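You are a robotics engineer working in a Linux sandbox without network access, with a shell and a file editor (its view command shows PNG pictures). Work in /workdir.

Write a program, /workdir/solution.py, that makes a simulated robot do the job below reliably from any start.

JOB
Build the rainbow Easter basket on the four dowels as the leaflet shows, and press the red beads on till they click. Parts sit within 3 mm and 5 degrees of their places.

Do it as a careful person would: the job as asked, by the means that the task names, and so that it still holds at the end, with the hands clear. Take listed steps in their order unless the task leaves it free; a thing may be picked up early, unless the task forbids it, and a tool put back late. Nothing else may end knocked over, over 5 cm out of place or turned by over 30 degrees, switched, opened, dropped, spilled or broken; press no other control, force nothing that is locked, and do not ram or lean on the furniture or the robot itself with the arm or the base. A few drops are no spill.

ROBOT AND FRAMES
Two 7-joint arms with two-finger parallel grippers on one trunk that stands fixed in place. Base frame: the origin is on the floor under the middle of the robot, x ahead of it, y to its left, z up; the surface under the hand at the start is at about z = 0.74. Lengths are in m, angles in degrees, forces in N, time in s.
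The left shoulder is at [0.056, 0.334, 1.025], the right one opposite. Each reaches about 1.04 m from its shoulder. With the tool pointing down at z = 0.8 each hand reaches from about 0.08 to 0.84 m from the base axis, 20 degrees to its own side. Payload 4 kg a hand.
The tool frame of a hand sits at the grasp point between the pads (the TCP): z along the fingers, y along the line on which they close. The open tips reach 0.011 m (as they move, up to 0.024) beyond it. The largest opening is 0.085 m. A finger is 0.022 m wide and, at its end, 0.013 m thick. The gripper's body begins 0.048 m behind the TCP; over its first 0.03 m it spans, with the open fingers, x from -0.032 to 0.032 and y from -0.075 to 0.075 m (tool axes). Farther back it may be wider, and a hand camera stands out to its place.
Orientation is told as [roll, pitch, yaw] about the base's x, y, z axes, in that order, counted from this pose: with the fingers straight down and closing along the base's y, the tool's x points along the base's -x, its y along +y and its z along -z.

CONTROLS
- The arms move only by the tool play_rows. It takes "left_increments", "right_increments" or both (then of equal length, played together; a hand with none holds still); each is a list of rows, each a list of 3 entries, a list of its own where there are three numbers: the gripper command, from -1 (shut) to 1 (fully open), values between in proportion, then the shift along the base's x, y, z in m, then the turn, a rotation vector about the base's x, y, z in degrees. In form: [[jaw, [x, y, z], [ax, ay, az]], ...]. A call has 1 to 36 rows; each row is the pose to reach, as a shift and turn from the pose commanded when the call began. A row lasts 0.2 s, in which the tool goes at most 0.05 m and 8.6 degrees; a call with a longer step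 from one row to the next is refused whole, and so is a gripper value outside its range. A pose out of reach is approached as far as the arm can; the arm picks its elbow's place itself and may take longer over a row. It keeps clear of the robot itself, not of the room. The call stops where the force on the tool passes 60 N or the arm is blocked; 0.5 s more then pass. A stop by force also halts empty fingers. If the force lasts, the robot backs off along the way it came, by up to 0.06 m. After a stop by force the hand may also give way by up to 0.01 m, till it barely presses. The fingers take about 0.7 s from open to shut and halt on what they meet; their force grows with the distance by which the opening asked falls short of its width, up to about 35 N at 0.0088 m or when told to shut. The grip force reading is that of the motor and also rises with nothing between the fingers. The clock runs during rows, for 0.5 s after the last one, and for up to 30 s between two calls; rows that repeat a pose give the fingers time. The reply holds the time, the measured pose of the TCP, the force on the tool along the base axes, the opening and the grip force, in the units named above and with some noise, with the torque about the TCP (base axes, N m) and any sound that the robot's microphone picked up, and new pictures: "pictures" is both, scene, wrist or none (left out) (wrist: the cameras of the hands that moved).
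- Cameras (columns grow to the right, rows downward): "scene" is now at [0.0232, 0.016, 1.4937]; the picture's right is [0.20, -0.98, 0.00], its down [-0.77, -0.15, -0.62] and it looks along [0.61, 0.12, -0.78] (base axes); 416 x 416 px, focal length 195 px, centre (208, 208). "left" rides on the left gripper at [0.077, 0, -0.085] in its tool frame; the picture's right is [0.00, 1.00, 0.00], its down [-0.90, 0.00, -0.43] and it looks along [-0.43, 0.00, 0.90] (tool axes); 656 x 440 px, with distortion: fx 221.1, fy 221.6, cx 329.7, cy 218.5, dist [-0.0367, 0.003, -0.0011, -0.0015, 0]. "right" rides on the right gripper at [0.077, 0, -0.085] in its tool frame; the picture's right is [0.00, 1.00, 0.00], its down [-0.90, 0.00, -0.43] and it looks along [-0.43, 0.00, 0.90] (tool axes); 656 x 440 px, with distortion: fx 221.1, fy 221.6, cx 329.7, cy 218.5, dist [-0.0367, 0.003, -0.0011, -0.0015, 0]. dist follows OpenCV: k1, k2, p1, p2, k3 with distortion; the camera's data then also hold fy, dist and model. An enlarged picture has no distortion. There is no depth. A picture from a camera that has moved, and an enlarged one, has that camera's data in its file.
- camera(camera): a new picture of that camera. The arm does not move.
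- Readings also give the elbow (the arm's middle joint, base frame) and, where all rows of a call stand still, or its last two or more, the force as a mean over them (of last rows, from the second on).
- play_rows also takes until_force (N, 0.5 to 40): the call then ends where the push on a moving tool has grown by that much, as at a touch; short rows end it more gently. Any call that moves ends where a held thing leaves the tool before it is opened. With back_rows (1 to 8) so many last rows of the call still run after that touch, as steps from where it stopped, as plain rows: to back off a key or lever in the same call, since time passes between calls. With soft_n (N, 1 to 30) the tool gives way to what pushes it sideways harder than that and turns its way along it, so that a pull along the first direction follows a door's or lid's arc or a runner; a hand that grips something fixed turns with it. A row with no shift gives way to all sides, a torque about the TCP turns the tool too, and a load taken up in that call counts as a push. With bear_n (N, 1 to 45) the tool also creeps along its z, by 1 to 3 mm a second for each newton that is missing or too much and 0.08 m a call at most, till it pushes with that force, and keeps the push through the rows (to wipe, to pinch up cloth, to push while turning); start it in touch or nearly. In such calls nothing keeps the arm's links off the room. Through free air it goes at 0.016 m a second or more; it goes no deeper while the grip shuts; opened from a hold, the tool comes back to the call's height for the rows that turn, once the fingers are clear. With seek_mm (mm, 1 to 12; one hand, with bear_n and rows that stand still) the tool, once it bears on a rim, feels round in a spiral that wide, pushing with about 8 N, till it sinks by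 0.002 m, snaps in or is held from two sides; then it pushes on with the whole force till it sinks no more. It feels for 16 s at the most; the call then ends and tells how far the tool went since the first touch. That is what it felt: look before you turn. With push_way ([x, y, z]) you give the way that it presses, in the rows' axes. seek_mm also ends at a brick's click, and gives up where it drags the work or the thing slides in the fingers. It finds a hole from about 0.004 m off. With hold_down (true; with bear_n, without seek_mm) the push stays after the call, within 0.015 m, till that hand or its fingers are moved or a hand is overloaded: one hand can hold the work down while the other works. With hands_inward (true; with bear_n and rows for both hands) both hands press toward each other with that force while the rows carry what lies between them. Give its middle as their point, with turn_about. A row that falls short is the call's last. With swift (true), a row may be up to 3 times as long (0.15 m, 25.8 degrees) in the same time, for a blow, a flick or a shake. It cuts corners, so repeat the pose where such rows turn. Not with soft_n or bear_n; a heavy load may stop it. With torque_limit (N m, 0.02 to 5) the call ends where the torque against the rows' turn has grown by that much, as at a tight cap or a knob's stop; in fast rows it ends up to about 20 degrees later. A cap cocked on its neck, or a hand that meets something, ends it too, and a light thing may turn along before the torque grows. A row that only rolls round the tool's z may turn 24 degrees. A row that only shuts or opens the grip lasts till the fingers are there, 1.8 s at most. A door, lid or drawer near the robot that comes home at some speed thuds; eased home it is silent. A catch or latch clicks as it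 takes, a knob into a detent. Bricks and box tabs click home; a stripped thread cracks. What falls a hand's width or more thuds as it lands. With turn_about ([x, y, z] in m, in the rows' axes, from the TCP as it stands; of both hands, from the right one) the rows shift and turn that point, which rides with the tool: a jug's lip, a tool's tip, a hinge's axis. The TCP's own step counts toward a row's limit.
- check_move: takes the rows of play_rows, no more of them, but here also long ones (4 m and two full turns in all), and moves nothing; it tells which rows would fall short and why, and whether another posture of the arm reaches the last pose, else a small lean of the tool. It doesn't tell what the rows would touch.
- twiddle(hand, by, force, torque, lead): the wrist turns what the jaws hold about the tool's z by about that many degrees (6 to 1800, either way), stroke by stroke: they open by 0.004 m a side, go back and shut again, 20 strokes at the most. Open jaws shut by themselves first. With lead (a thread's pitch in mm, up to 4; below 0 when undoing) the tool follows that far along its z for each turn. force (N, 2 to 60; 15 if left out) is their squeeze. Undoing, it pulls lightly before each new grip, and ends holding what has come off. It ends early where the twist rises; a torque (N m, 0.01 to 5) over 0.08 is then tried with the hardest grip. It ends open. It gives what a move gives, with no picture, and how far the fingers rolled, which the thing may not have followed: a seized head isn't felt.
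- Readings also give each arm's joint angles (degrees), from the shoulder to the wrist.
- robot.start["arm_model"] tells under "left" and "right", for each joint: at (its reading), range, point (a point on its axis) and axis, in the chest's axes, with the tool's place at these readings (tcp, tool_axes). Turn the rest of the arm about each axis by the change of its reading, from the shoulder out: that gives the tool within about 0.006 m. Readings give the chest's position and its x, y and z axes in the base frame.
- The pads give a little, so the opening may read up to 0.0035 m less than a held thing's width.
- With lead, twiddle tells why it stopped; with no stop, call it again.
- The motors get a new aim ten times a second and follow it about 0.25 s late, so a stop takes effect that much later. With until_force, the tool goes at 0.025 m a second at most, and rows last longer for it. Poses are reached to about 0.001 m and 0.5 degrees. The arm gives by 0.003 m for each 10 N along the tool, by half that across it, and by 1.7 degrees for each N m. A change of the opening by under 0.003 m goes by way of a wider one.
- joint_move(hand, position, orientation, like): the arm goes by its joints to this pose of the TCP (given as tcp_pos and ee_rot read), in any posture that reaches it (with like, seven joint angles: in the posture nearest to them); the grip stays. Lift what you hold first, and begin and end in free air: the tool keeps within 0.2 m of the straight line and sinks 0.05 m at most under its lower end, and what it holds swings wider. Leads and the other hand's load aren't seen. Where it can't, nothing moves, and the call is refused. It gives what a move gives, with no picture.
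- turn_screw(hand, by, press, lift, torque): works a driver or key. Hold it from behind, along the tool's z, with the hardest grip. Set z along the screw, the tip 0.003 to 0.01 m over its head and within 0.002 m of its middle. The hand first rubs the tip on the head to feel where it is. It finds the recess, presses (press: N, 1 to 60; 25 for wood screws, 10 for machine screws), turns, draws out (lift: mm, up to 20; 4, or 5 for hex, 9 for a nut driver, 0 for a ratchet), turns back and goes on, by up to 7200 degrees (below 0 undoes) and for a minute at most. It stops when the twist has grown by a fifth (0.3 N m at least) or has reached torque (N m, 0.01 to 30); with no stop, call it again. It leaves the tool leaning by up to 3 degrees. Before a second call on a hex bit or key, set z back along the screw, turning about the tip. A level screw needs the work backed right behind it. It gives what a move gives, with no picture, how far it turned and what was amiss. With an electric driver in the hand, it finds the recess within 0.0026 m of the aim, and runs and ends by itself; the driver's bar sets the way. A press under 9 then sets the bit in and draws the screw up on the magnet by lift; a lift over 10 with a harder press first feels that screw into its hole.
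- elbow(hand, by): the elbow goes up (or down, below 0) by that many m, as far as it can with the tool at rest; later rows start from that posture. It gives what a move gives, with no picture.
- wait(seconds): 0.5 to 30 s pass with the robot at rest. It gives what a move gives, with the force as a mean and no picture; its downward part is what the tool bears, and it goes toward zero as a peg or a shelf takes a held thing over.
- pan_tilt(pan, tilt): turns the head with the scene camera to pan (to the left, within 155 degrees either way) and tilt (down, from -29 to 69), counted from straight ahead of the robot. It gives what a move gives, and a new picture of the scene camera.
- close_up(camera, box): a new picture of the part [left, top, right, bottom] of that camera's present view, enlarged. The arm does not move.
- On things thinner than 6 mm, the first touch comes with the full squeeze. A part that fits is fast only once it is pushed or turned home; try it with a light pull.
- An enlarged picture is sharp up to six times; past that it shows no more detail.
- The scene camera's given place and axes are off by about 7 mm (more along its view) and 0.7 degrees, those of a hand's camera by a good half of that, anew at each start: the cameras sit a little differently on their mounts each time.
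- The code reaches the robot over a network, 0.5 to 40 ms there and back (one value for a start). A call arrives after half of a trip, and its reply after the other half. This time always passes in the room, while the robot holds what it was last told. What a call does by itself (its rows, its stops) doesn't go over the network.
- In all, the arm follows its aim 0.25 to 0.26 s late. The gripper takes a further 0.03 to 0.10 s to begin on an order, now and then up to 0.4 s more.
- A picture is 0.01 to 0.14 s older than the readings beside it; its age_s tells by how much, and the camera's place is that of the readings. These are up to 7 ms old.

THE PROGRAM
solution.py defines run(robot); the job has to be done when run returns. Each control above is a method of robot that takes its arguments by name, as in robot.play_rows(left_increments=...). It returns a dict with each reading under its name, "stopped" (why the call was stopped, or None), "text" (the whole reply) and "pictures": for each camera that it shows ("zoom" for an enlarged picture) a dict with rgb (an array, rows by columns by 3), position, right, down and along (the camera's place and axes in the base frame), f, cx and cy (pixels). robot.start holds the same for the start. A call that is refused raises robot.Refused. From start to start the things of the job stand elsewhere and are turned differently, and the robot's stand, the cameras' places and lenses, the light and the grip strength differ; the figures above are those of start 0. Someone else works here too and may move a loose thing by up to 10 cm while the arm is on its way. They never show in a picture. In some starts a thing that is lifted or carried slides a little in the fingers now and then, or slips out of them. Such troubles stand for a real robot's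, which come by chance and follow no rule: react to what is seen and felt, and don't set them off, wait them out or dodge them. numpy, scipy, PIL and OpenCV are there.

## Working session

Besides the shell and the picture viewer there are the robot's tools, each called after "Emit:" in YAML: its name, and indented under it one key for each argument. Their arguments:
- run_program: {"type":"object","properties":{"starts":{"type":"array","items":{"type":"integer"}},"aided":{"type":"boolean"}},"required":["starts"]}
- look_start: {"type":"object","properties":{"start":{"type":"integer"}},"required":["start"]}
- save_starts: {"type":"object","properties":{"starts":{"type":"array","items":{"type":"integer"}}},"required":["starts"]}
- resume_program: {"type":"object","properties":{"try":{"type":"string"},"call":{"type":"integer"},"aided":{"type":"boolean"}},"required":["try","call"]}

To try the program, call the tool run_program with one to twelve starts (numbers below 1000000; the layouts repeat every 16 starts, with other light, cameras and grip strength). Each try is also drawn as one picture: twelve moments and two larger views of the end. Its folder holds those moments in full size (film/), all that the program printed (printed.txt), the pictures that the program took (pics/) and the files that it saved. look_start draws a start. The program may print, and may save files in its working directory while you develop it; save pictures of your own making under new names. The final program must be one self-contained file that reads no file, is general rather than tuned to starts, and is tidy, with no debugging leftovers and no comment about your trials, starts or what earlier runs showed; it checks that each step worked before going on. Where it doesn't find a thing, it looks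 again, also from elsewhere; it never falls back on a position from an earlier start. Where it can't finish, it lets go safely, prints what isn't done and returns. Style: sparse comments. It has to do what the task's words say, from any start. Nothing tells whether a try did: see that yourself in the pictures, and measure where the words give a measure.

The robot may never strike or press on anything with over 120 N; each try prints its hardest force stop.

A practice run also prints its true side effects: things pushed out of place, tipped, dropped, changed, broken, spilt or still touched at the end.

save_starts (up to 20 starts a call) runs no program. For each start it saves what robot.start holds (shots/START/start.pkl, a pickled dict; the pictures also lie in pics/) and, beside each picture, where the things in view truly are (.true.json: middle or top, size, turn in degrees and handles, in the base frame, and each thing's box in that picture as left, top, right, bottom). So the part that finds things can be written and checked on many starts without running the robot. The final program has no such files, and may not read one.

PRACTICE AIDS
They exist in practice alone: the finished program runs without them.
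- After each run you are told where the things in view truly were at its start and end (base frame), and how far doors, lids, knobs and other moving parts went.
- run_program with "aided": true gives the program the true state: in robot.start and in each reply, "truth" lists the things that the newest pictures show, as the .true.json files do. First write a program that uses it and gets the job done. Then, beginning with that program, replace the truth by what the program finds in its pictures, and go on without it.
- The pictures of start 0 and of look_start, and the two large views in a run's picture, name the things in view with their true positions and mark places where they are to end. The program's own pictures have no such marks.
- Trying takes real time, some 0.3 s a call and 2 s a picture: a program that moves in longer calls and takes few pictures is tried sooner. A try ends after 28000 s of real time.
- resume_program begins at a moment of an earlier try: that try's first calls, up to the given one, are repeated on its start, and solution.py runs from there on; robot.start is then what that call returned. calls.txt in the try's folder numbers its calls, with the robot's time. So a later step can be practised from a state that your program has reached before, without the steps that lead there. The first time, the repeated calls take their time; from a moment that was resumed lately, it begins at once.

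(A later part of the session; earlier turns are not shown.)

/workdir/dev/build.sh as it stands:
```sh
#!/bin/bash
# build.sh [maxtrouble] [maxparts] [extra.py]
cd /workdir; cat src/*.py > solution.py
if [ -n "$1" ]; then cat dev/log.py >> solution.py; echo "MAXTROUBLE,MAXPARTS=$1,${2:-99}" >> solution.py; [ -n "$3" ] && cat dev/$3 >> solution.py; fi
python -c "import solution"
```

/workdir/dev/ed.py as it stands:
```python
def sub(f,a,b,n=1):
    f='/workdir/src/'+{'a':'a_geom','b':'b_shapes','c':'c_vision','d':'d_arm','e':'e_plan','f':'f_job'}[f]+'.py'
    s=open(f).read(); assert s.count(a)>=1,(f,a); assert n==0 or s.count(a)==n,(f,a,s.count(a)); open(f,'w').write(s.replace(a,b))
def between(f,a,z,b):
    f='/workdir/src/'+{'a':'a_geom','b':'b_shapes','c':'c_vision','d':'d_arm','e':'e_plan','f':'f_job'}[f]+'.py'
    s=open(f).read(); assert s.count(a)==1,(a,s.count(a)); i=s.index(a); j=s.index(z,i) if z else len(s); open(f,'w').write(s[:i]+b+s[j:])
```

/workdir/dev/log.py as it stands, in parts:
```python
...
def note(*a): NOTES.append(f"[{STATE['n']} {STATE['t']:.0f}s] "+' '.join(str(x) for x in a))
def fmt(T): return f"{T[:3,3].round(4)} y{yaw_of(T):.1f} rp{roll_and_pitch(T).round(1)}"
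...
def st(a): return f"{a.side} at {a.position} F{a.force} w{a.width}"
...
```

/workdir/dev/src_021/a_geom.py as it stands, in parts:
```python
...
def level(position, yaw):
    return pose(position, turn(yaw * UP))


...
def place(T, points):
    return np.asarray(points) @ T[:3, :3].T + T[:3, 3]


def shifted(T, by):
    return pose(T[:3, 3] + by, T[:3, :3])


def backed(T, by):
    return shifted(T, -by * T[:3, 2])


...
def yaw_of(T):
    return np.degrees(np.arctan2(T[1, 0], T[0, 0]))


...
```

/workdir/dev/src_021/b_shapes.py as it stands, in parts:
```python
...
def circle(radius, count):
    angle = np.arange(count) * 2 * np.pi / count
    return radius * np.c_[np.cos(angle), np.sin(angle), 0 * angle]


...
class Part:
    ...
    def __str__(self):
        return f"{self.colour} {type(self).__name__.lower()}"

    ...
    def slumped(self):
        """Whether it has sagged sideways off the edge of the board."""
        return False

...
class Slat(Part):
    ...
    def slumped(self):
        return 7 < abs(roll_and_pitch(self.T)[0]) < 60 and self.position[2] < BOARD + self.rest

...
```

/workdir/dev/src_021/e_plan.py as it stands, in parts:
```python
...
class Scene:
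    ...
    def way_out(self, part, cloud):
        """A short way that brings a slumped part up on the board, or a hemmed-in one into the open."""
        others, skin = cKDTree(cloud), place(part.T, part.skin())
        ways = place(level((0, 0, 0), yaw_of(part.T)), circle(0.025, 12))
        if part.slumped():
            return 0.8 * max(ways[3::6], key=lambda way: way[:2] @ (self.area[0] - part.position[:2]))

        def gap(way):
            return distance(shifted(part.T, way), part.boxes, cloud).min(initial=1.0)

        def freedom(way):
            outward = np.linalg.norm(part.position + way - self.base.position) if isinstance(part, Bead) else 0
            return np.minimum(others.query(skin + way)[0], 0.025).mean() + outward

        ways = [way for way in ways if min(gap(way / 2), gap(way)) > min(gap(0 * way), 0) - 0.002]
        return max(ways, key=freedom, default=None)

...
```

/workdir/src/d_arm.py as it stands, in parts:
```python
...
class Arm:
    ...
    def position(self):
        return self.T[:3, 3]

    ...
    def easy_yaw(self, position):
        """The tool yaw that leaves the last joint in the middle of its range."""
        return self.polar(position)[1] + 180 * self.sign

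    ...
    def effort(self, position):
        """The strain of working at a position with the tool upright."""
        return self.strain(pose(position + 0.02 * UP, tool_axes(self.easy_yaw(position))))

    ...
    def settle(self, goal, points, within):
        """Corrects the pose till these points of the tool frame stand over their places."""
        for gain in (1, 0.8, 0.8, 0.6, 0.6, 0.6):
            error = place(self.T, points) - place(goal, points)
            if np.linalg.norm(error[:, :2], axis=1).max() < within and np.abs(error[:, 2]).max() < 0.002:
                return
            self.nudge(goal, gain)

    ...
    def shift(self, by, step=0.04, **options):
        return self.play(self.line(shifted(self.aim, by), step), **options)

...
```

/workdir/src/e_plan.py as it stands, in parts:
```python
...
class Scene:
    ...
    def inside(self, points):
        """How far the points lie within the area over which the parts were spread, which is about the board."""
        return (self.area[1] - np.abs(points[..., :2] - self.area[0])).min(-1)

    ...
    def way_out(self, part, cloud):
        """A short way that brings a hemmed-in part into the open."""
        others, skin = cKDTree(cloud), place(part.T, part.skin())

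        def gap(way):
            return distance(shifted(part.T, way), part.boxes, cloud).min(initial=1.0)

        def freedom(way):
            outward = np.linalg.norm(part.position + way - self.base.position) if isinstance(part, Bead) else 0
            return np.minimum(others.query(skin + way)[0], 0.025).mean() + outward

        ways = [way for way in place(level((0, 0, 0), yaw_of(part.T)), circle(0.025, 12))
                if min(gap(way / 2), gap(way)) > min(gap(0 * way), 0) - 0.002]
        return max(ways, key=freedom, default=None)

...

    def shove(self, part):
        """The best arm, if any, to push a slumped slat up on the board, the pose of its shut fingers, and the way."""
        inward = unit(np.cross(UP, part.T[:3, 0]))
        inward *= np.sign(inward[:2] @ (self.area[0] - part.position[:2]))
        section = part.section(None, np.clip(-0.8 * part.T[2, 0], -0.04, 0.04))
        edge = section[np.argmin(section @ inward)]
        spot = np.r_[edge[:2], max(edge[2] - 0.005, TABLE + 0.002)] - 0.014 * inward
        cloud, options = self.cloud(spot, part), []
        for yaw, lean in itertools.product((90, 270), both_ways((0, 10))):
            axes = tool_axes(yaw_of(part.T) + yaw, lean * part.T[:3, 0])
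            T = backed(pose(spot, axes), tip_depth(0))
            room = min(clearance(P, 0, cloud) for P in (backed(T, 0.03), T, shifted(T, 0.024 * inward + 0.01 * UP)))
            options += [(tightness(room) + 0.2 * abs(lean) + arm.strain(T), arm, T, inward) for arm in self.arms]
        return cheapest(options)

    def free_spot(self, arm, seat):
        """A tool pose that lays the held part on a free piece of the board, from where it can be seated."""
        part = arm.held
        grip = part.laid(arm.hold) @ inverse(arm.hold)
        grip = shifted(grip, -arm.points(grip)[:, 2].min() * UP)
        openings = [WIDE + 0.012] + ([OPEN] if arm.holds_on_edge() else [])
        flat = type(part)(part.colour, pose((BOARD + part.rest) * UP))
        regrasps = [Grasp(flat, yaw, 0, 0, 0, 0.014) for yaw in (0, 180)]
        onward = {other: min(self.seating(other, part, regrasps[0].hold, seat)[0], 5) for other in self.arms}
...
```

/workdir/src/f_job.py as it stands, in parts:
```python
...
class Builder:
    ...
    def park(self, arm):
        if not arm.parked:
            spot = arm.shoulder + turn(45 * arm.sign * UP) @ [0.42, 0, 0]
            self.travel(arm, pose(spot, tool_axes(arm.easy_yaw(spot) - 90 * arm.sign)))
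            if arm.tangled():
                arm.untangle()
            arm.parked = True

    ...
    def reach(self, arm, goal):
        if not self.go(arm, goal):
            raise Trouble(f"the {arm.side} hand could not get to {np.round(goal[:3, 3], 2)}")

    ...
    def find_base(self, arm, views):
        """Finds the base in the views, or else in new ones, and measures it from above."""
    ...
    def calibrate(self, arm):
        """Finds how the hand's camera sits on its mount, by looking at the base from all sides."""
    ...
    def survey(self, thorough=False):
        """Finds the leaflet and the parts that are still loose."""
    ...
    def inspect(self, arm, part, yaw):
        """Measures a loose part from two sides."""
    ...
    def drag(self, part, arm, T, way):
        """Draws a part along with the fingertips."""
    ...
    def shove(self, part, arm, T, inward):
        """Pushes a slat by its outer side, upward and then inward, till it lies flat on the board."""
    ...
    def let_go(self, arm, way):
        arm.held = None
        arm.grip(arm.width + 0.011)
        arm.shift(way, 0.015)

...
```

```bash
cd /workdir && cat src/f_job.py
```

```text
# ---------------------------------------------------------------- the job

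def leaflet_steps():
    """Kind, colour and seats on the base, step by step."""
    for layer, colour in enumerate(RAINBOW):
        middle = level((0, 0, (layer + 0.5) * THICK), 0 if layer % 2 else 90)
        yield Slat, colour, [middle @ pose((0, side * PITCH, 0)) for side in (1, -1)]
    yield Hoop, "white", [level((0, 0, len(RAINBOW) * THICK + Hoop.rest), 90)]
    yield Bead, "red", [pose(dowel + (DOWEL - 0.0015) * UP) for dowel in Base.dowels]


class Builder:
    # Wrist twist, the spot's place in the tool frame, and lean.
    ROUND_VIEWS = ((-100, (0.03, 0.06, 0.15), (0, 0)), (-50, (0.04, -0.07, 0.17), (22, 0)),
                   (0, (0.03, 0, 0.15), (0, -22)), (50, (0.04, 0.07, 0.17), (-22, 0)),
                   (100, (0.03, -0.06, 0.15), (0, 0)))
    # How far ahead of the base, how far to the arm's side of it, and the forward lean.
    SURVEY_SPOTS = (((0.3, 0.22, 25), (0, 0.25, 0)), ((0.25, 0.04, 15), (0.15, 0.4, 10), (-0.04, 0.12, 0)))
    FLAT, ROUGH = np.array([8, 8, 0.01, 0.01, 0.01, 5]), np.array([10, 10, 8, 1, 1, 5])

    def __init__(self, robot):
        self.arms = [Arm(robot, side) for side in ("left", "right")]
        self.scene = Scene(self.arms)
        self.to_do = list(leaflet_steps())
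        self.mishaps = Trouble, robot.Refused
        self.stances = itertools.cycle([(0, 0, 0), (0, 0.04, 0), (-0.03, -0.04, 0)])

    # ---- moving

    def go(self, arm, goal):
        """Brings a hand to a pose in free air, with the other out of its way; False if it fell short."""
        for other in self.arms:
            if other is not arm:
                self.park(other)
        arm.parked = False
        arrived = self.travel(arm, goal)
        if not arrived and arm.tangled():
            self.park(arm)
            arm.parked = False
            arrived = self.travel(arm, goal)
        return arrived

    def park(self, arm):
        if not arm.parked:
            spot = arm.shoulder + turn(45 * arm.sign * UP) @ [0.42, 0, 0]
            self.travel(arm, pose(spot, tool_axes(arm.easy_yaw(spot) - 90 * arm.sign)))
            if arm.tangled():
                arm.untangle()
            arm.parked = True

    def travel(self, arm, goal):
        scene = self.scene
        cloud = scene.cloud(goal[:3, 3], arm.held, BOARD + 0.03, 2.0) if scene.base else np.zeros((0, 3))
        sheet = place(scene.leaflet.T, Leaflet.skin()) if scene.leaflet else np.zeros((0, 3))

        def dodge(T):
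            for _ in range(15):
                if arm.room(T, sheet) > 0.015:
                    break
                T = shifted(T, -0.008 * scene.leaflet.T[:3, 0])
            return T

        hang = max(T[2, 3] - arm.points(T)[:, 2].min() for T in (arm.aim, goal))
        for height in hang + np.array([0.785, 0.86, 0.895, 0.935])[0 if arm.held and goal[2, 3] < 0.84 else 1:]:
            up, across, down = arm.way_to(goal, height, dodge, 0.03 if arm.held else 0.04)
            if arm.keeps_clear((up or [arm.aim])[-1:] + across, cloud, 0.012):
                break
        arrived = arm.play(up + up[-1:] + across + (across[-1:] + down if down else []))
        if arrived and 0.003 < np.linalg.norm(arm.position - goal[:3, 3]) < 0.03:
            arm.nudge(goal)
        return np.linalg.norm(arm.position - goal[:3, 3]) < 0.005

    def reach(self, arm, goal):
        if not self.go(arm, goal):
            raise Trouble(f"the {arm.side} hand could not get to {np.round(goal[:3, 3], 2)}")

    def view(self, arm, point, offset, yaw, lean=(0, 0, 0), zoom=None):
        """A picture with the point at this offset in the tool frame, or from farther off if need be."""
        axes = tool_axes(yaw, lean)
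        cloud = self.scene.cloud(point, arm.held, within=0.5) if self.scene.base else np.zeros((0, 3))
        for extra in np.arange(0, 0.15, 0.02):
            T = arm.leaned(backed(pose(point - axes @ offset, axes), extra), point)
            if arm.room(T, cloud) > 0.015:
                break
        self.go(arm, T)
        arm.rest()
        return arm.look(zoom)

    # ---- looking

    def find_base(self, arm, views):
        """Finds the base in the views, or else in new ones, and measures it from above."""
        scene = self.scene
        before = scene.base.T if scene.base else level((0.45, 0, BOARD + Base.rest), 0)
        for side in (0, 0.2, -0.2, 0, 0.3, -0.3):
            plan = Plan(views, (0.55, 0), (0.5, 0.7), before[2, 3], arm.held.hulls() if arm.held else ())
            found = plan.find(Base, "green", 0.35)
            spot = found[0].position if found else before[:3, 3] + [0, side, 0]
            if found:
                scene.base = scene.base or found[0]
                scene.move_base(level(spot, yaw_of(before) + wrap(yaw_of(found[0].T) - yaw_of(before), 90)))
            views = [self.view(arm, spot, np.array([0.07, 0, 0.19 if found else 0.27]), arm.easy_yaw(spot))]
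            if found and all(self.track_base(views[0], self.ROUGH, reach) for reach in (0.015, 0.005)):
                return
        if scene.base:
            scene.move_base(before)
        raise Trouble("the base is not to be seen")

    def track_base(self, view, spread=FLAT, reach=0.004):
        scene = self.scene
        T, quality = fit(scene.base, scene.base.T, [view], spread, reach, scene.things(), scene.built[-6:])
        if quality > 0.5:
            scene.move_base(level((*T[:2, 3], scene.base.position[2]), yaw_of(T)))
        return quality > 0.5

    def views_round(self, arm, spot, back=0.0, zoom=None):
        easy = arm.easy_yaw(spot)
        return [self.view(arm, spot, offset + back * UP, easy + arm.sign * twist,
                          turn((easy - 180) * UP) @ [*lean, 0], zoom) for twist, offset, lean in self.ROUND_VIEWS]

    def calibrate(self, arm):
        """Finds how the hand's camera sits on its mount, by looking at the base from all sides."""
        base = self.scene.base
        for _ in range(3):
            views = self.views_round(arm, base.position)
            T, quality = fit(base, base.T, views, np.array([10, 10, 0.5, 0.3, 0.3, 5]), 0.012, [base], arm=arm)
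            if quality > 0.84:
                base.T = level(T[:3, 3], yaw_of(T))
                return
            arm.mount = np.eye(4)
            self.find_base(arm, views[-1:])
        raise Trouble(f"the pictures of the {arm.side} hand do not agree")

    def survey(self, thorough=False):
        """Finds the leaflet and the parts that are still loose."""
        scene, views, origin = self.scene, [], self.scene.base.position + next(self.stances)
        for spots in self.SURVEY_SPOTS:
            for arm in sorted(self.arms, key=lambda arm: arm.parked):
                arm.opening = OPEN
                for ahead, side, lean in spots:
                    spot = origin + [ahead, arm.sign * side, 0]
                    views.append(self.view(arm, spot, np.array([0.04, 0, 0.22]), 180, (0, -lean, 0)))
            middle = scene.base.position[:2]
            for leaflet in Plan(views, middle + [0.4, 0], (0.2, 0.5), TABLE).find(Leaflet, "white", 0.3)[:1]:
                if leaflet.setting < 0.7:
                    scene.leaflet = Leaflet("white", leaflet.T @ tilted(0, Leaflet.lean))
            scene.loose = []
            plan = Plan(views, middle + [0.13, 0], (0.36, 0.62), hidden=scene.tall_hulls())
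            for kind, colour, seats in self.to_do:
                scene.loose += [part for part in plan.find(kind, colour) if part.setting > 0.3
                                and (scene.area is None or scene.inside(part.position) > -0.12)][:len(seats)]
            if len(scene.loose) == sum(len(seats) for *_, seats in self.to_do) and not thorough:
                break
        if scene.area is None and scene.loose:
            spread = np.array([part.position for part in scene.loose])
            scene.area = box(*zip(spread.min(0), spread.max(0)))[:, :2]

    def take_stock(self, thorough):
        """After a trouble: finds everything anew, and hunts for the parts that a survey does not show."""
        scene = self.scene
        arm = min(self.arms, key=lambda arm: arm.parked)
        view = self.view(arm, scene.base.position, np.array([0.07, 0, 0.22]), arm.easy_yaw(scene.base.position))
        if not self.track_base(view):
            self.find_base(arm, [view])
        missing = scene.loose + scene.lost
        self.survey(thorough)
        pairs = [(np.linalg.norm(new.position - old.position), new, old)
                 for new in scene.loose for old in missing if new.colour == old.colour]
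        fresh = list(scene.loose)
        for gap, new, old in sorted(pairs, key=lambda pair: pair[0]):
            if new in fresh and old in missing:
                fresh.remove(new)
                missing.remove(old)
                if gap < 0.02:
                    new.failed, new.dragged = old.failed, old.dragged
        scene.lost = []
        for part in missing:
            found = self.hunt(part, part.position) or self.hunt(part, scene.base.position)
            (scene.loose if found else scene.lost).append(part)

    def hunt(self, part, spot):
        """Finds a part near a spot, however it has fallen."""
        scene, spot = self.scene, np.r_[spot[:2], self.scene.base.position[2]]
        arm = min(self.arms, key=lambda arm: arm.effort(spot))
        arm.opening = OPEN
        views = self.views_round(arm, spot, 0.06, spot + corners(box((-0.14, 0.14), (-0.14, 0.14), (0, 0.06))))
        guesses = likely_poses(part, views, spot[:2], scene.things(part), corners(np.c_[scene.area, [BOARD, 0]]))
        if part.colour == self.to_do[0][1] and np.linalg.norm(spot - scene.base.position) < 0.14:
            guesses += [scene.base.T @ seat for seat in self.to_do[0][2]]
        T, quality = best_fit(part, guesses, views, scene.things(part) + [part])
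        if quality > part.proof:
            part.T = part.resting(T)
        return quality > part.proof

    def inspect(self, arm, part, yaw):
        """Measures a loose part from two sides."""
        arm.opening = OPEN
        height = 0.17 if isinstance(part, Hoop) else 0.125
        zoom = (part.points()[:, None] + 0.012 * CORNERS).reshape(-1, 3)
        views = [self.view(arm, part.position, np.array([0.05, side, height]), yaw, zoom=zoom)
                 for side in (0.07, -0.02)]
        guesses = [part.T]
        if isinstance(part, Slat):
            flat = level((*part.position[:2], BOARD + 0.002), yaw_of(part.T))
            guesses += [flat @ tilted(roll, 0) for roll in (35, -35, 80, -80)]
        T, quality = best_fit(part, guesses, views, self.scene.things())
        if quality > 0.6 and isinstance(part, Bead):
            stands = min(abs(T[2, 3] - part.rest - floor) for floor in (BOARD, TABLE)) < 0.0013
            if not stands or quality < 0.965 or bead_axes(views, T[:3, 3])[2, 2] < 1:
                views += self.views_round(arm, T[:3, 3], zoom=zoom)
                T = best_fit(part, [T], views, self.scene.things())[0]
            T = pose(T[:3, 3], bead_axes(views, T[:3, 3]))
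        if quality > 0.6:
            part.T = part.resting(T)
        elif not self.hunt(part, part.position):
            raise Trouble(f"the {part} is not where it was seen")

    def check_hold(self, arm, view):
        """Measures how the part lies in the fingers."""
        part = arm.held
        T, quality = fit(part, part.T, [view], part.play, 0.006, [part])
        if quality < 0.5:
            raise Trouble(f"the {part} does not lie in the fingers as it should")
        part.T, arm.hold = T, inverse(arm.T) @ T

    # ---- handling

    def pick(self, arm, part, grasp):
        """Takes the part; True if the fingers have a good bite on it."""
        part.failed.append((arm, grasp.T))
        arm.opening = grasp.opening
        self.reach(arm, backed(grasp.T, 0.045))
        arm.rest()
        T, quality = fit(part, part.T, [arm.look(part.points())], self.FLAT, 0.005, self.scene.things())
        if quality < 0.45:
            raise Trouble(f"the {part} has moved")
        part.T, goal = T, T @ inverse(grasp.hold)
        above = max(grasp.bite, 0) + (0.014 if isinstance(part, Bead) else 0.01)
        arm.settle(backed(goal, above), [[0, 0, 0.024]], 0.0008)
        arm.shift(arm.gap_to(goal) * goal[:3, 2], 0.0015, until_force=3)
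        if arm.gap_to(goal) > 0.003 and grasp.sunk_fingers is not None and isinstance(part, Slat):
            goal = self.rake(arm, part, goal)
        short = arm.gap_to(goal)
        if grasp.bite - short < part.bites[0] - 0.001:
            raise Trouble(f"the fingers met something beside the {part}")
        arm.grip(0)
        if not isinstance(part, Slat) and abs(arm.width - grasp.span) > 0.004 or not 0.007 < arm.width < 0.024:
            raise Trouble(f"the fingers missed the {part}")
        arm.held, arm.hold, arm.source = part, shifted(grasp.hold, short * UP), arm.T
        arm.shift(0.012 * UP, 0.004)
        self.draw_in(arm)
        part.failed = []
        return grasp.bite - short >= part.bites[1] - 0.001

    def rake(self, arm, part, goal):
        """Swings a slat's end off the board's edge till the finger that bears on the board sinks in between them."""
        pivot = max(place(part.T, part.holes), key=lambda hole: np.linalg.norm(hole - goal[:3, 3]))
        swing = min((1.9 * UP, -1.9 * UP), key=lambda by: self.scene.inside(turned_about(goal, pivot, by)[:3, 3]))
        for _ in range(6):
            arm.play(arm.line(turned_about(arm.aim, pivot, swing), 0.001), bear_n=2, push_way=[0, 0, -1])
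            goal = turned_about(goal, pivot, swing)
            if arm.position[2] - goal[2, 3] < 0.004:
                arm.shift((goal[2, 3] - arm.position[2]) * UP, 0.001, until_force=2)
                break
        return shifted(arm.T, (goal[2, 3] - arm.position[2]) * UP)

    def draw_in(self, arm):
        """Lifts a part clear of its neighbours, bringing it in over the board if it lay near the table's edge."""
        (middle, half), spot = self.scene.area, arm.held.position
        inward = np.r_[np.clip(spot[:2], middle - half + 0.08, middle + half + [1, -0.08]) - spot[:2], 0]
        cloud, tall = (self.scene.cloud(spot, arm.held, above, 0.5) for above in (0, BOARD + 0.03))
        for aside in sorted(np.linspace(-0.24, 0.24, 13), key=abs) if np.linalg.norm(inward) > 0.02 else ():
            corner = shifted(arm.aim, [0, aside, 0])
            over = shifted(corner, 0.03 * UP + 0.3 * inward)
            way = arm.line(corner, 0.02) + arm.line(over, 0.02, corner)
            way += arm.line(shifted(over, 0.7 * inward), 0.02, over)
            if (max(map(arm.strain, way)) < np.inf and arm.keeps_clear(way, cloud, 0.003)
                    and arm.keeps_clear(way + [shifted(way[-1], 0.1 * UP)], tall, 0.02)):
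                return arm.play(way)
        arm.shift(0.03 * UP)

    def drag(self, part, arm, T, way):
        """Draws a part along with the fingertips."""
        part.dragged.append((arm, T))
        arm.opening = 0
        self.reach(arm, backed(T, 0.04))
        arm.settle(backed(T, 0.01), [[0, 0, 0.024]], 0.001)
        arm.shift(0.014 * T[:3, 2], 0.001, until_force=1.5)
        arm.shift(way, 0.003, bear_n=2, push_way=[0, 0, -1])
        arm.shift(-0.04 * T[:3, 2])
        part.T = shifted(part.T, way)

    def shove(self, part, arm, T, inward):
        """Pushes a slat by its outer side, upward and then inward, till it lies flat on the board."""
        part.dragged.append((arm, T))
        arm.opening = 0
        self.reach(arm, backed(T, 0.045))
        arm.settle(backed(T, 0.02), [[0, 0, 0.024]], 0.001)
        arm.shift(arm.gap_to(T) * T[:3, 2], 0.002, until_force=2)
        rise = max(BOARD + 0.004 + tip_depth(0) - arm.position[2], 0) * UP
        for way in (0.003 * inward, 0.008 * inward + rise, 0.013 * inward):
            arm.shift(way, 0.002, until_force=6)
        arm.shift(-0.003 * inward + 0.04 * UP)
        part.T = level((*(part.position + 0.02 * inward)[:2], BOARD + part.rest), yaw_of(part.T))

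    def let_go(self, arm, way):
        arm.held = None
        arm.grip(arm.width + 0.011)
        arm.shift(way, 0.015)

    def lay_down(self, arm, seat):
        part, goal = arm.held, self.scene.free_spot(arm, seat)
        if goal is None or not self.go(arm, shifted(goal, 0.015 * UP)):
            goal = arm.source
            self.go(arm, shifted(goal, 0.015 * UP))
        arm.shift((goal[2, 3] - 0.012 - arm.position[2]) * UP, 0.0015, until_force=2.5)
        arm.shift(0.0005 * UP)
        part.T = level((*part.position[:2], BOARD + part.rest), yaw_of(part.T))
        if arm.holds_on_edge():
            self.topple(arm, part)
        self.let_go(arm, -0.04 * goal[:3, 2])

    def topple(self, arm, part):
        """Tips over a slat that stands on its edge between the fingers."""
        arm.held = None
        arm.grip(0.04)
        lowest = place(arm.T, corners(finger_boxes(arm.opening)[0]))[:, 2].min()
        arm.shift((BOARD + 0.013 - lowest) * UP)
        arm.shift(0.033 * unit(arm.T[:3, 1] * [1, 1, 0]), 0.003)
        part.T = shifted(part.T, 0.018 * arm.T[:3, 1])

    def line_up(self, arm, seat):
        """Holds the part just over its dowels. Returns its seat, spun as suits the arm, or None if it can't."""
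        scene, part = self.scene, arm.held
        rise = scene.rise(part, seat)
        for _ in range(4):
            spun = scene.seating(arm, part, arm.hold, seat)[1]
            if spun is None:
                return None
            over = shifted(scene.base.T @ spun, (rise + 0.01) * UP)
            if np.linalg.norm(part.position - over[:3, 3]) < 0.015:
                arm.nudge(over @ inverse(arm.hold))
            else:
                self.reach(arm, over @ inverse(arm.hold))
            arm.rest()
            view = arm.look(np.vstack([part.points(), scene.base.hulls()[1]]))
            self.check_hold(arm, view if len(part.holes) else arm.look(part.points()))
            if not self.track_base(view):
                self.find_base(arm, [arm.look()])
                continue
            over = shifted(scene.base.T @ spun, (rise + 0.01) * UP)
            if np.abs(place(over, part.skin()) - place(part.T, part.skin())).max() < 0.007:
                holes = place(arm.hold, part.holes if len(part.holes) else [[0, 0, -part.rest]])
                arm.settle(shifted(over, -0.007 * UP) @ inverse(arm.hold), holes, 0.0005)
                return spun
        return None

    def sink(self, arm, z, step, force):
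        """Lowers the held part to a height or till it meets something, and tells how far above that it ended."""
        arm.shift((z - arm.held.position[2]) * UP, step, until_force=force)
        return arm.held.position[2] - z

    def thread(self, arm, spun):
        """Slides a slat or the hoop down its dowels."""
        part, z = arm.held, (self.scene.base.T @ spun)[2, 3]
        if self.sink(arm, z + self.scene.rise(part, spun) - 0.009, 0.001, 5) > 0.002:
            return False
        before = part.T
        self.check_hold(arm, arm.look(part.points()))
        if np.abs(place(part.T, part.holes) - place(before, part.holes)).max() > 0.004:
            return False
        for force in (4, 6):
            if part.position[2] - z > 0.006:
                self.sink(arm, z + 0.004, 0.005, force)
        return self.sink(arm, z - 0.001, 0.001, 3) < 0.004

    def press(self, arm, spun):
        """Presses a bead on till it clicks, rocking it if it sits cocked on its dowel."""
        part, z = arm.held, (self.scene.base.T @ spun)[2, 3]
        arm.clicked = False
        on_dowel = self.sink(arm, z - 0.004, 0.0008, 10) < 0.007
        start, middle = shifted(arm.T, 0.002 * UP), part.position + 0.002 * UP
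        cloud = self.scene.cloud(middle, part, z, 0.08)
        for lean in circle(8, 8):
            T = turned_about(start, middle, lean)
            if on_dowel and not arm.clicked and clearance(T, WIDE + 0.012, cloud) > 0.003 and arm.strain(T) < np.inf:
                arm.play([shifted(arm.aim, 0.002 * UP)] + arm.line(T))
                self.sink(arm, z - 0.005, 0.0008, 10)
        return arm.clicked

    def seat(self, arm, seat):
        """Puts the held part on its seat and lets go; False if the hand can't bring it there as it holds it."""
        part = arm.held
        for _ in range(3):
            spun = self.line_up(arm, seat)
            if spun is None:
                return False
            rise = self.scene.rise(part, seat)
            if self.press(arm, spun) if isinstance(part, Bead) else self.thread(arm, spun):
                self.let_go(arm, (rise + 0.02) * UP)
                part.T = self.scene.base.T @ spun
                return True
            clear = (self.scene.base.T @ spun)[2, 3] + rise + 0.01
            arm.shift((clear - part.position[2]) * UP, 0.008)
        raise Trouble(f"the {part} does not go on its dowels")

    def check_seated(self, arm, part, seat):
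        arm.rest()
        view = arm.look(part.points())
        T, quality = fit(part, part.T, [view], np.array([2, 2, 3, 1, 2, 1]), 0.004, self.scene.things())
        if quality > 0.4 and self.scene.sits_on(part, T, seat):
            return
        if not (self.hunt(part, part.position) and self.scene.sits_on(part, part.T, seat)):
            raise Trouble(f"the {part} is not on its seat")

    # ---- the order of work

    def next_part(self, kind, colour):
        """The part to go on with: one that has fallen on something, or else the one nearest the busy hand."""
        parts = [part for part in self.scene.loose if part.colour == colour]
        if not parts:
            raise Trouble(f"no {colour} {kind.__name__.lower()} is to be seen")
        side = min(self.arms, key=lambda arm: arm.parked).sign
        return max(parts, key=lambda part: side * part.position[1] + 100 * max(part.position[2] - BOARD - 0.012, 0))

    def fetch(self, kind, colour, seats):
        """One go at the next part of a step."""
        scene = self.scene
        part = self.next_part(kind, colour)
        taken = [i for i, seat in enumerate(seats) if kind is not Bead and scene.sits_on(part, part.T, seat)]
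        if not taken:
            arm, grasp, _ = scene.grasp(part, seats[0])
            arm = arm or min(self.arms, key=lambda arm: arm.effort(part.position))
            self.inspect(arm, part, tool_yaw(grasp.T) if grasp else arm.easy_yaw(part.position))
            if part.slumped() and len(part.dragged) < 2 and (shove := scene.shove(part)):
                return self.shove(part, *shove)
            arm, grasp, direct = scene.grasp(part, seats[0])
            if not grasp and (drag := scene.drag(part)):
                return self.drag(part, *drag)
            if not grasp:
                raise Trouble(f"no hand can get at the {part}")
            if not (self.pick(arm, part, grasp) and direct and self.seat(arm, seats[0])):
                return self.lay_down(arm, seats[0])
            self.check_seated(arm, part, seats[0])
        scene.loose.remove(part)
        scene.built.append(part)
        del seats[taken[0] if taken else 0]

    def empty_hands(self):
        """Leaves both hands open and high over everything."""
        for arm in self.arms:
            if arm.held:
                self.lay_down(arm, self.to_do[0][2][0])
            elif not arm.parked and arm.opening < OPEN:
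                self.let_go(arm, -0.04 * arm.T[:3, 2])
            if arm.position[2] < 0.98:
                arm.play(arm.line(arm.leaned(shifted(arm.aim, (0.99 - arm.position[2]) * UP))))
            arm.opening = OPEN

    def fill_seat(self, kind, colour, seats):
        side = min(self.arms, key=lambda arm: arm.parked).sign
        seats.sort(key=lambda seat: -side * (self.scene.base.T @ seat)[1, 3])
        count, troubles, in_doubt = len(seats), 0, False
        for _ in range(12):
            try:
                if in_doubt:
                    self.empty_hands()
                    self.take_stock(thorough=troubles > 1)
                    in_doubt = False
                self.fetch(kind, colour, seats)
            except self.mishaps as trouble:
                print(f"Trying again: {trouble}.")
                troubles, in_doubt = troubles + 1, True
            if len(seats) < count:
                return
        raise Trouble(f"a {colour} {kind.__name__.lower()} could not be fitted")

    def build(self):
        for arm in self.arms:
            self.park(arm)
        self.find_base(self.arms[0], [arm.first for arm in self.arms])
        for arm in self.arms:
            self.calibrate(arm)
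        self.survey()
        while self.to_do:
            self.fill_seat(*self.to_do[0])
            self.to_do = [step for step in self.to_do if step[2]]


def run(robot):
    builder = Builder(robot)
    try:
        builder.build()
    except builder.mishaps as trouble:
        left = ", ".join(f"{len(seats)} {colour} {kind.__name__.lower()}" for kind, colour, seats in builder.to_do)
        print(f"Stopped: {trouble}. Not fitted: {left}.")
        with suppress(*builder.mishaps):
            builder.empty_hands()
    for arm in builder.arms:
        builder.park(arm)
```

```bash
cd /workdir && cat > /tmp/e.py <<'EOF'
import sys; sys.path.insert(0,'dev')
from ed import *
between('e','    def shove(self, part):','    def free_spot(','')
between('f','    def shove(self, part, arm, T, inward):','    def let_go(','')
sub('f','''(shove := scene.shove(part)):
                return self.shove(part, *shove)''','''(drag := scene.drag(part)):
                return self.drag(part, *drag)''')
sub('e','''        """A short way that brings a hemmed-in part into the open."""
        others, skin = cKDTree(cloud), place(part.T, part.skin())
''','''        """A short way that brings a slumped part up on the board, or a hemmed-in one into the open."""
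        others, skin = cKDTree(cloud), place(part.T, part.skin())
        ways = place(level((0, 0, 0), yaw_of(part.T)), circle(0.025, 12))
        if part.slumped():
            return 0.8 * max(ways[3::6], key=lambda way: way[:2] @ (self.area[0] - part.position[:2]))
''')
sub('e','''        ways = [way for way in place(level((0, 0, 0), yaw_of(part.T)), circle(0.025, 12))
                if min(gap(way / 2), gap(way)) > min(gap(0 * way), 0) - 0.002]
''','''        ways = [way for way in ways if min(gap(way / 2), gap(way)) > min(gap(0 * way), 0) - 0.002]
''')
EOF
python /tmp/e.py && sed -i '$d' dev/log.py && tail -3 dev/log.py && diff -ru dev/src_021 src | grep -c . ; ls runs 2>/dev/null | tail -30; ls
```

```text
    except Exception: note(traceback.format_exc()); print(traceback.format_exc()[-600:])
    print('time',round(STATE['t']),'calls',STATE['n'],'troubles',STATE['troubles'])
    open('notes.txt','w').write('\n'.join(NOTES)+'\n'); pickle.dump(FITS,open('fits.pkl','wb'))
95
017_start124
017_start98
018_start109
019_start0
019_start1
019_start2
020_start102
020_start106
020_start124
021_start128
021_start129
021_start130
021_start131
021_start132
021_start133
021_start134
021_start135
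021_start136
021_start137
021_start138
021_start140
022_start0
022_start1
022_start2
023_start0
023_start1
023_start2
024_start129
024_start138
024_start140
dev
lay.py
lay.txt
m_scene.png
mos.py
o0.png
o1.png
ortho.py
pics
runs
shots
solution.py
src
start0
v.png
v1.png
```

```bash
cd /workdir && cat dev/n.sh dev/nf.sh dev/st.py dev/df.py
```

```text
#!/bin/bash
# n.sh run-prefix : condensed notes
for d in /workdir/runs/$1*; do echo "#### $d"; grep -E "${2:-TROUBLE|reply|SHORT|joint_move|Error|line [0-9]+}" $d/notes.txt | cut -c1-${3:-220}; done
#!/bin/bash
grep -vE "${5:-^\[[0-9]+ [0-9]+s\]    fit}" /workdir/runs/$1/notes.txt | awk -F'[][ ]' -v a=$2 -v b=$3 '$2>=a && $2<=b' | cut -c1-${4:-200}
import glob,re,sys,numpy as np,collections
C=collections.Counter(); rows=[]
for d in sorted(sum((glob.glob(f'/workdir/runs/{p}*') for p in sys.argv[1:]),[])):
    try: L=open(d+'/notes.txt').read().split('======')[1:]
    except: continue
    for blk in L:
        col=blk.split()[0]; kind='bead' if col=='red' else 'hoop' if col=='white' else 'slat'
        n=len(re.findall('line_up True',blk)); ok='seat True' in blk
        if n: C[kind,n,ok]+=1
        if n>1 or n and not ok:
            print(d[14:],blk.split('\n')[0],re.findall(r'\[(\d+) \d+s\] line_up',blk)[0],n,ok,re.findall(r'sink left (\S+)',blk))
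        if kind=='bead' and n==1 and ok:
            a=re.search(r'line_up True \S+ at \[([^\]]*)\]',blk); b=re.search(r'sink left (\S+) \S+ at \[([^\]]*)\]',blk)
            A,B=np.array(a[1].split(),float),np.array(b[2].split(),float); rows.append([float(b[1]),1e3*np.linalg.norm((B-A)[:2])])
print(sorted(C.items())); r=np.array(rows); print(np.percentile(r,[0,10,50,90,100],axis=0).round(1).T)
# df.py cols run:nums... : draw logged fits by picture number
from lib import *
import functools,os
def load(run):
    return pickle.load(open(f'/workdir/runs/{run}/fits.pkl','rb'))
@functools.cache
def files(run):
    ns=[int(l.split()[0])+1 for l in open(f'/workdir/runs/{run}/calls.txt') if l.split()[-1] in('camera','close_up')]
    fs=sorted((f for f in glob.glob(f'/workdir/runs/{run}/pics/*.png') if not os.path.basename(f).startswith('000')),key=lambda f:int(os.path.basename(f).split('_')[0]))
    return dict(zip(ns[::-1],fs[::-1]))
def views(run,F):
    V=[]
    for v in F['views']:
        a=Fake(v['side']); a.T=v['tool']; a.width=v['width']; a.mount=v['mount']; p=dict(v['pic'])
        f=files(run)[p['n']]; p['rgb']=cv2.imread(f)[...,::-1].copy(); V.append(View(p,a))
    return V
def rebuild(F):
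    part=globals()[F['kind']](F['colour'],F['T']); things=[]; riders=[]
    for k,c,T,me,rider in F['things']:
        t=part if me else globals()[k](c,T); things.append(t)
        if rider: riders.append(t)
    return part,things,riders
def picture(v,part,things,riders,R):
    im=np.clip(v.picture['rgb'],0,255).astype(np.uint8)[...,::-1].copy()
    for m in (part,*riders):
        T=R@inverse(part.T)@m.T; fr=v.free(screens(m,T,v,things))
        if m is part: cv2.drawContours(im,cv2.findContours(fr,cv2.RETR_LIST,cv2.CHAIN_APPROX_NONE)[0],-1,(255,255,0),1)
        for k in marks_of(m,T,v,fr,.0012):
            for u,d in zip(k['uv'],misses(k,T)): cv2.circle(im,tuple(np.round(u).astype(int)),1,(0,255,0) if abs(d)<.0005 else (0,0,255),-1)
    return im
if __name__=='__main__':
    ims=[]
    for arg in sys.argv[2:]:
        run,ns=arg.split(':'); L=load(run)
        for n in ns.split(','):
            if n.endswith('p'):
                ims.append(cv2.imread(files(run)[int(n[:-1])])); continue
            F=max([F for F in L if any(v['pic'].get('n')==int(n.rstrip('b')) for v in F['views']) and (F['kind']=='Base')==n.endswith('b')],key=lambda F:F['q'])
            for v in views(run,F):
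                im=picture(v,*rebuild(F),F['R']); cv2.putText(im,f"{run[4:]} {v.picture['n']} q{F['q']:.2f}",(3,18),0,.6,(0,255,255),2); ims.append(im)
    mos(ims,int(sys.argv[1]),'/workdir/v.png',scale=min(1,2.4/int(sys.argv[1])))
```

```bash
cd /workdir && for r in 020_start102 020_start106 020_start124 021_start138 021_start140 021_start129 021_start134; do echo "## $r"; grep -E -A6 "\] drag " runs/$r/notes.txt | cut -c1-210 | head -40; done
```

```text
## 020_start102
[69 115s] drag orange slat right at [ 0.3527 -0.1548  0.7825] lean[ 0. -0.] way [ 0.02 -0.   -0.  ] 0.3s
[72 122s] shift right at [ 0.353  -0.1549  0.7812] F[-0.4  0.3  0. ] w0.0003 by [ 0.     0.    -0.014]
[73 124s] shift right at [ 0.3727 -0.1548  0.7808] F[-0.8 -1.1  4.2] w0.0003 by [ 0.02 -0.   -0.  ]
[80 131s]    fit orange slat pics[78, 81] q=0.97 d=[-1.3  7.7  5.9] r=[22.5  2.1  0.1]
[86 136s]    fit pink slat pics[84, 87] q=0.94 d=[-0.8  1.5  1.6] r=[ 2.4 -0.3 -0.1]
## 020_start106
[69 106s] drag yellow slat right at [ 0.6547 -0.1576  0.7821] lean[ 0. -0.] way [-0.02    0.0004 -0.    ] 0.3s
[72 113s] shift right at [ 0.6546 -0.1585  0.7816] F[1.1 0.1 1.1] w0.0 by [ 0.     0.    -0.014]
[73 115s] shift right at [ 0.6348 -0.1574  0.781 ] F[-0.3 -0.6  1.9] w0.0 by [-0.02    0.0004 -0.    ]
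[80 121s]    fit yellow slat pics[78, 81] q=0.98 d=[ 0.6 -4.2  7.4] r=[-32.8  -0.2   0.1]
[87 131s]    fit yellow slat pics[85, 88] q=0.83 d=[-2.2 -1.4 -1.9] r=[ 8.1 -2.9  1.5]
[94 141s]    fit orange slat pics[92, 95] q=0.97 d=[ 1.3 -0.6  1.4] r=[0.1 0.5 2. ]
## 020_start124
[56 100s] drag purple slat left at [0.4034 0.0442 0.7817] lean[ 0. -0.] way [ 0.02   -0.0001 -0.    ] 0.4s
[60 108s] shift left at [0.4037 0.0446 0.7817] F[ 0.4  0.2 -0.1] w0.0002 by [ 0.     0.    -0.014]
[61 110s] shift left at [0.4237 0.0452 0.7808] F[ 0.  -0.4  0. ] w0.0002 by [ 0.02   -0.0001 -0.    ]
[68 117s]    fit purple slat pics[66, 69] q=0.16 d=[1.  1.2 5.9] r=[86.6  1.8  0.4]
[68 117s]    fit purple slat pics[66, 69] q=0.15 d=[ 0.8  4.2 -0.8] r=[ 7.1  2.1 -0.6]
[68 117s]    fit purple slat pics[66, 69] q=0.15 d=[1.  2.2 4.5] r=[90.   1.8  0.5]
[68 117s]    fit purple slat pics[66, 69] q=0.48 d=[ 0.7  2.4 -8.7] r=[23.7  0.2  0.2]
--
[74 125s] drag green slat left at [0.4946 0.5006 0.782 ] lean[ 0. -0.] way [ 0.   -0.02 -0.  ] 0.2s
[78 132s] shift left at [0.4942 0.5003 0.7809] F[0.  0.2 0.2] w0.0 by [ 0.     0.    -0.014]
[79 134s] shift left at [0.4942 0.4808 0.7807] F[0.6 0.4 2.1] w0.0 by [ 0.   -0.02 -0.  ]
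[86 140s]    fit green slat pics[84, 87] q=0.96 d=[-0.3  2.9  7.2] r=[38.8  0.  -0.2]
[92 146s]    fit orange slat pics[90, 93] q=0.93 d=[ 1.6  0.4 -0.7] r=[-14.1   4.1   2.2]
[92 146s] drag orange slat left at [0.4071 0.2556 0.7826] lean[ 0. -0.] way [ 0.02   -0.0004 -0.    ] 0.4s
[97 154s] shift left at [0.4061 0.2566 0.7809] F[0.2 0.7 1.1] w0.0002 by [ 0.     0.    -0.014]
[98 156s] shift left at [0.4258 0.2569 0.7809] F[-0.7 -0.6  3.8] w0.0002 by [ 0.02   -0.0004 -0.    ]
[105 162s]    fit orange slat pics[103, 106] q=0.95 d=[2.8 8.6 3.3] r=[15.7 -4.1 -0.4]
## 021_start138
[225 313s] drag yellow slat left at [0.6625 0.3272 0.7814] lean[ 0. -0.] way [-0.0198 -0.0026  0.    ] 0.5s
[228 322s] shift left at [0.6623 0.3273 0.777 ] F[ 0.  -0.1 -0.3] w0.0 by [ 0.     0.    -0.014]
[229 324s] shift left at [0.6431 0.3249 0.7719] F[0.4 0.4 1.2] w0.0 by [-0.0198 -0.0026  0.    ]
[230 325s] ====== yellow 6
[230 325s] grasp yellow slat [0.6427 0.3247 0.7505] y97.4 rp[12.1 -3.2] left direct=False lean[ 2. 10.] off-0.025 bite1.9 room14 span0.0183 tw-78 4.9s
[236 336s]    fit yellow slat pics[234, 237] q=0.00 d=[0. 0. 0.] r=[0. 0. 0.]
[236 336s]    fit yellow slat pics[234, 237] q=0.00 d=[0. 0. 0.] r=[0. 0. 0.]
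--
[275 398s] drag yellow slat right at [ 0.6547 -0.1576  0.7825] lean[ 0. -0.] way [-0.02    0.0003  0.    ] 0.3s
[278 406s] shift right at [ 0.6541 -0.1573  0.7816] F[0.  0.1 0.8] w0.0 by [ 0.     0.    -0.014]
[279 408s] shift right at [ 0.6343 -0.1572  0.781 ] F[-0.2 -0.1  1.6] w0.0 by [-0.02    0.0003  0.    ]
[280 409s] ====== yellow 6
[280 409s] grasp yellow slat [ 0.6347 -0.1573  0.7494] y89.1 rp[36.5 -0.2] right direct=False lean[ 0. 10.] off-0.006 bite3.1 room14 span0.0201 tw73 3.8s
[286 420s]    fit yellow slat pics[284, 287] q=0.28 d=[  5.  -28.8  -5.2] r=[-67.2   1.3  -0.6]
[286 420s]    fit yellow slat pics[284, 287] q=0.16 d=[-0.1 -9.6  3.9] r=[-11.   -0.8   1. ]
--
[286 420s] drag yellow slat right at [ 0.6528 -0.1559  0.7768] lean[ 0. -0.] way [0.0005 0.025  0.    ] 0.3s
[289 428s] shift right at [ 0.654  -0.1568  0.7807] F[ 0.2 -1.  -0.6] w0.0 by [ 0.     0.    -0.014]
[290 430s] shift right at [ 0.6541 -0.1317  0.7799] F[ 1.6 -1.2  3.2] w0.0 by [0.0005 0.025  0.    ]
[291 431s] ====== yellow 6
[291 431s] grasp NONE yellow slat [ 0.6533 -0.1309  0.7425] y88.9 rp[64.9  0.1] 2.5s
[297 441s]    fit yellow slat pics[295, 298] q=0.37 d=[-1.8  4.8  5.5] r=[-44.8   3.   -2.2]
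[297 441s]    fit yellow slat pics[295, 298] q=0.37 d=[-1.9 -2.6  1.4] r=[-15.9   4.2  -1.6]
## 021_start140
[84 136s] drag purple slat right at [0.4033 0.057  0.7818] lean[ 0. -0.] way [ 0.02 -0.    0.  ] 0.6s
[88 150s] shift right at [0.4021 0.0562 0.7813] F[-0.5 -0.7  0.4] w0.0001 by [ 0.     0.    -0.014]
[89 152s] shift right at [0.422  0.0564 0.7792] F[ 0.  -0.4  0.8] w0.0001 by [ 0.02 -0.    0.  ]
[90 153s] ====== purple 1
[90 153s] grasp purple slat [0.4233 0.045  0.7487] y89.9 rp[-34.9  -0.1] left direct=False lean[  0. -10.] off0.025 bite1.7 room5 span0.0201 tw-50 6.2s
[97 171s]    fit purple slat pics[95, 98] q=0.00 d=[0. 0. 0.] r=[0. 0. 0.]
[97 171s]    fit purple slat pics[95, 98] q=0.00 d=[0. 0. 0.] r=[0. 0. 0.]
--
[289 469s] drag green slat left at [0.4944 0.5011 0.7821] lean[ 0. -0.] way [-0.   -0.02  0.  ] 0.4s
[292 475s] shift left at [0.4937 0.5014 0.7816] F[-0.2 -0.5  1.6] w0.0001 by [ 0.     0.    -0.014]
[293 477s] shift left at [0.4942 0.4812 0.7806] F[-0.2 -0.3  2. ] w0.0001 by [-0.   -0.02  0.  ]
[294 478s] ====== green 5
[294 478s] grasp green slat [0.4944 0.4811 0.7488] y-0.0 rp[-37.9  -0.1] left direct=False lean[-10.  -0.] off0.000 bite2.3 room14 span0.0201 tw-25 3.9s
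[300 487s]    fit green slat pics[298, 301] q=0.08 d=[-0.5 10.7  8.5] r=[26.   1.  -0.4]
[300 487s]    fit green slat pics[298, 301] q=0.53 d=[  0.1  13.2 -10.3] r=[55.3 -0.   0.1]
--
[315 508s] drag green slat left at [0.4944 0.5011 0.7826] lean[ 0. -0.] way [-0.   -0.02  0.  ] 0.4s
[318 519s] shift left at [0.4968 0.5003 0.7823] F[-0.1  0.7  0.9] w0.0001 by [ 0.     0.    -0.014]
[319 520s] shift left at [0.4964 0.4808 0.781 ] F[0.4 1.4 2.6] w0.0001 by [-0.   -0.02  0.  ]
[320 522s] ====== green 5
[320 522s] grasp green slat [0.4944 0.4811 0.7492] y-0.1 rp[-41.  -0.] left direct=False lean[-10.  -0.] off0.000 bite2.1 room14 span0.0201 tw-25 3.8s
[326 532s]    fit green slat pics[324, 327] q=0.91 d=[-0.5  6.6 10. ] r=[45.9  0.  -0.2]
[326 532s] grasp green slat [0.4939 0.4927 0.7525] y-0.2 rp[ 0. -0.] left direct=True lean[ 0. -0.] off-0.000 bite3.5 room14 span0.0180 tw-20 0.0s
--
[453 706s] drag orange slat left at [0.4068 0.2563 0.7828] lean[ 0. -0.] way [0.0193 0.0054 0.    ] 0.5s
[456 715s] shift left at [0.4084 0.2573 0.7809] F[-0.1 -0.8  0.3] w0.0 by [ 0.     0.    -0.014]
[457 717s] shift left at [0.427  0.2624 0.7808] F[-1.5 -1.1  3.3] w0.0 by [0.0193 0.0054 0.    ]
[458 718s] ====== orange 9
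[458 718s] grasp orange slat [0.426  0.2617 0.7517] y105.6 rp[-12.8   4.2] left direct=False lean[-4. -1.] off-0.006 bite0.3 room14 span0.0195 tw-66 5.2s
[464 730s]    fit orange slat pics[462, 465] q=0.80 d=[1.4 7.9 2.3] r=[ 9.1 -4.4  0.2]
[464 730s]    fit orange slat pics[462, 465] q=0.46 d=[ 1.4  6.9 -4.1] r=[11.   2.  -0.8]
## 021_start129
## 021_start134
[328 455s] drag orange slat right at [ 0.3523 -0.1545  0.7814] lean[ 0. -0.] way [ 0.0199 -0.0017  0.    ] 0.4s
[332 469s] shift right at [ 0.3531 -0.154   0.7813] F[-0.1 -0.1 -0.3] w0.0002 by [ 0.     0.    -0.014]
[333 470s] shift right at [ 0.3731 -0.156   0.7808] F[-0.4  0.   0.2] w0.0002 by [ 0.0199 -0.0017  0.    ]
[334 472s] ====== orange 8
[334 472s] grasp orange slat [ 0.3723 -0.1562  0.7496] y85.2 rp[-20.5  -1.8] right direct=True lean[  1. -14.] off0.000 bite0.0 room14 span0.0189 tw48 3.1s
[340 482s]    fit orange slat pics[338, 341] q=0.11 d=[1.7 7.4 1.5] r=[59.8 -0.9 -5.9]
[340 482s]    fit orange slat pics[338, 341] q=0.02 d=[-0.3  2.9 -2. ] r=[-2.9  2.5  2.2]
```

```bash
cd /workdir && cat > dev/dragx.py <<'EOF'
def spy(arm,part,tag):
    r=arm.robot.camera(camera=arm.side)
    ts=r.get('truth') or []
    if isinstance(ts,dict): ts=ts.get('things',ts)
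    if not STATE.get('shown'): STATE['shown']=1; note('TRUTH',str(r.get('truth'))[:900])
    note('   spy',tag,st(arm),[t for t in ts if part.colour in str(t)].__str__()[:600])
def drag(self, part, arm, T, way):
    part.dragged.append((arm, T))
    arm.opening = 0
    self.reach(arm, backed(T, 0.04))
    arm.settle(backed(T, 0.01), [[0, 0, 0.024]], 0.001); spy(arm,part,'above')
    arm.shift(0.014 * T[:3, 2], 0.001, until_force=1.5); spy(arm,part,'touch')
    for i in range(4):
        arm.shift(way/4, 0.003, bear_n=2, push_way=[0, 0, -1]); spy(arm,part,f'drag{i}')
    arm.shift(-0.04 * T[:3, 2]); spy(arm,part,'up')
    part.T = shifted(part.T, way)
Builder.drag=drag
def build(self):
    for arm in self.arms: self.park(arm)
    self.find_base(self.arms[0], [arm.first for arm in self.arms])
    for arm in self.arms: self.calibrate(arm)
    self.survey()
    sc=self.scene
    for part in sc.loose:
        if isinstance(part,Slat) and sc.inside(part.position)<.012:
            arm=min(self.arms,key=lambda a:a.effort(part.position))
            try:
                self.inspect(arm,part,arm.easy_yaw(part.position))
                for _ in range(2):
                    if part.slumped():
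                        print(part,fmt(part.T)); plan=sc.drag(part)
                        self.drag(part,*plan); self.inspect(plan[0],part,plan[0].easy_yaw(part.position)); print('   ->',fmt(part.T))
            except Trouble as e: print(e)
Builder.build=build
EOF
dev/build.sh 7 99 dragx.py
```

```text
(no output)
```

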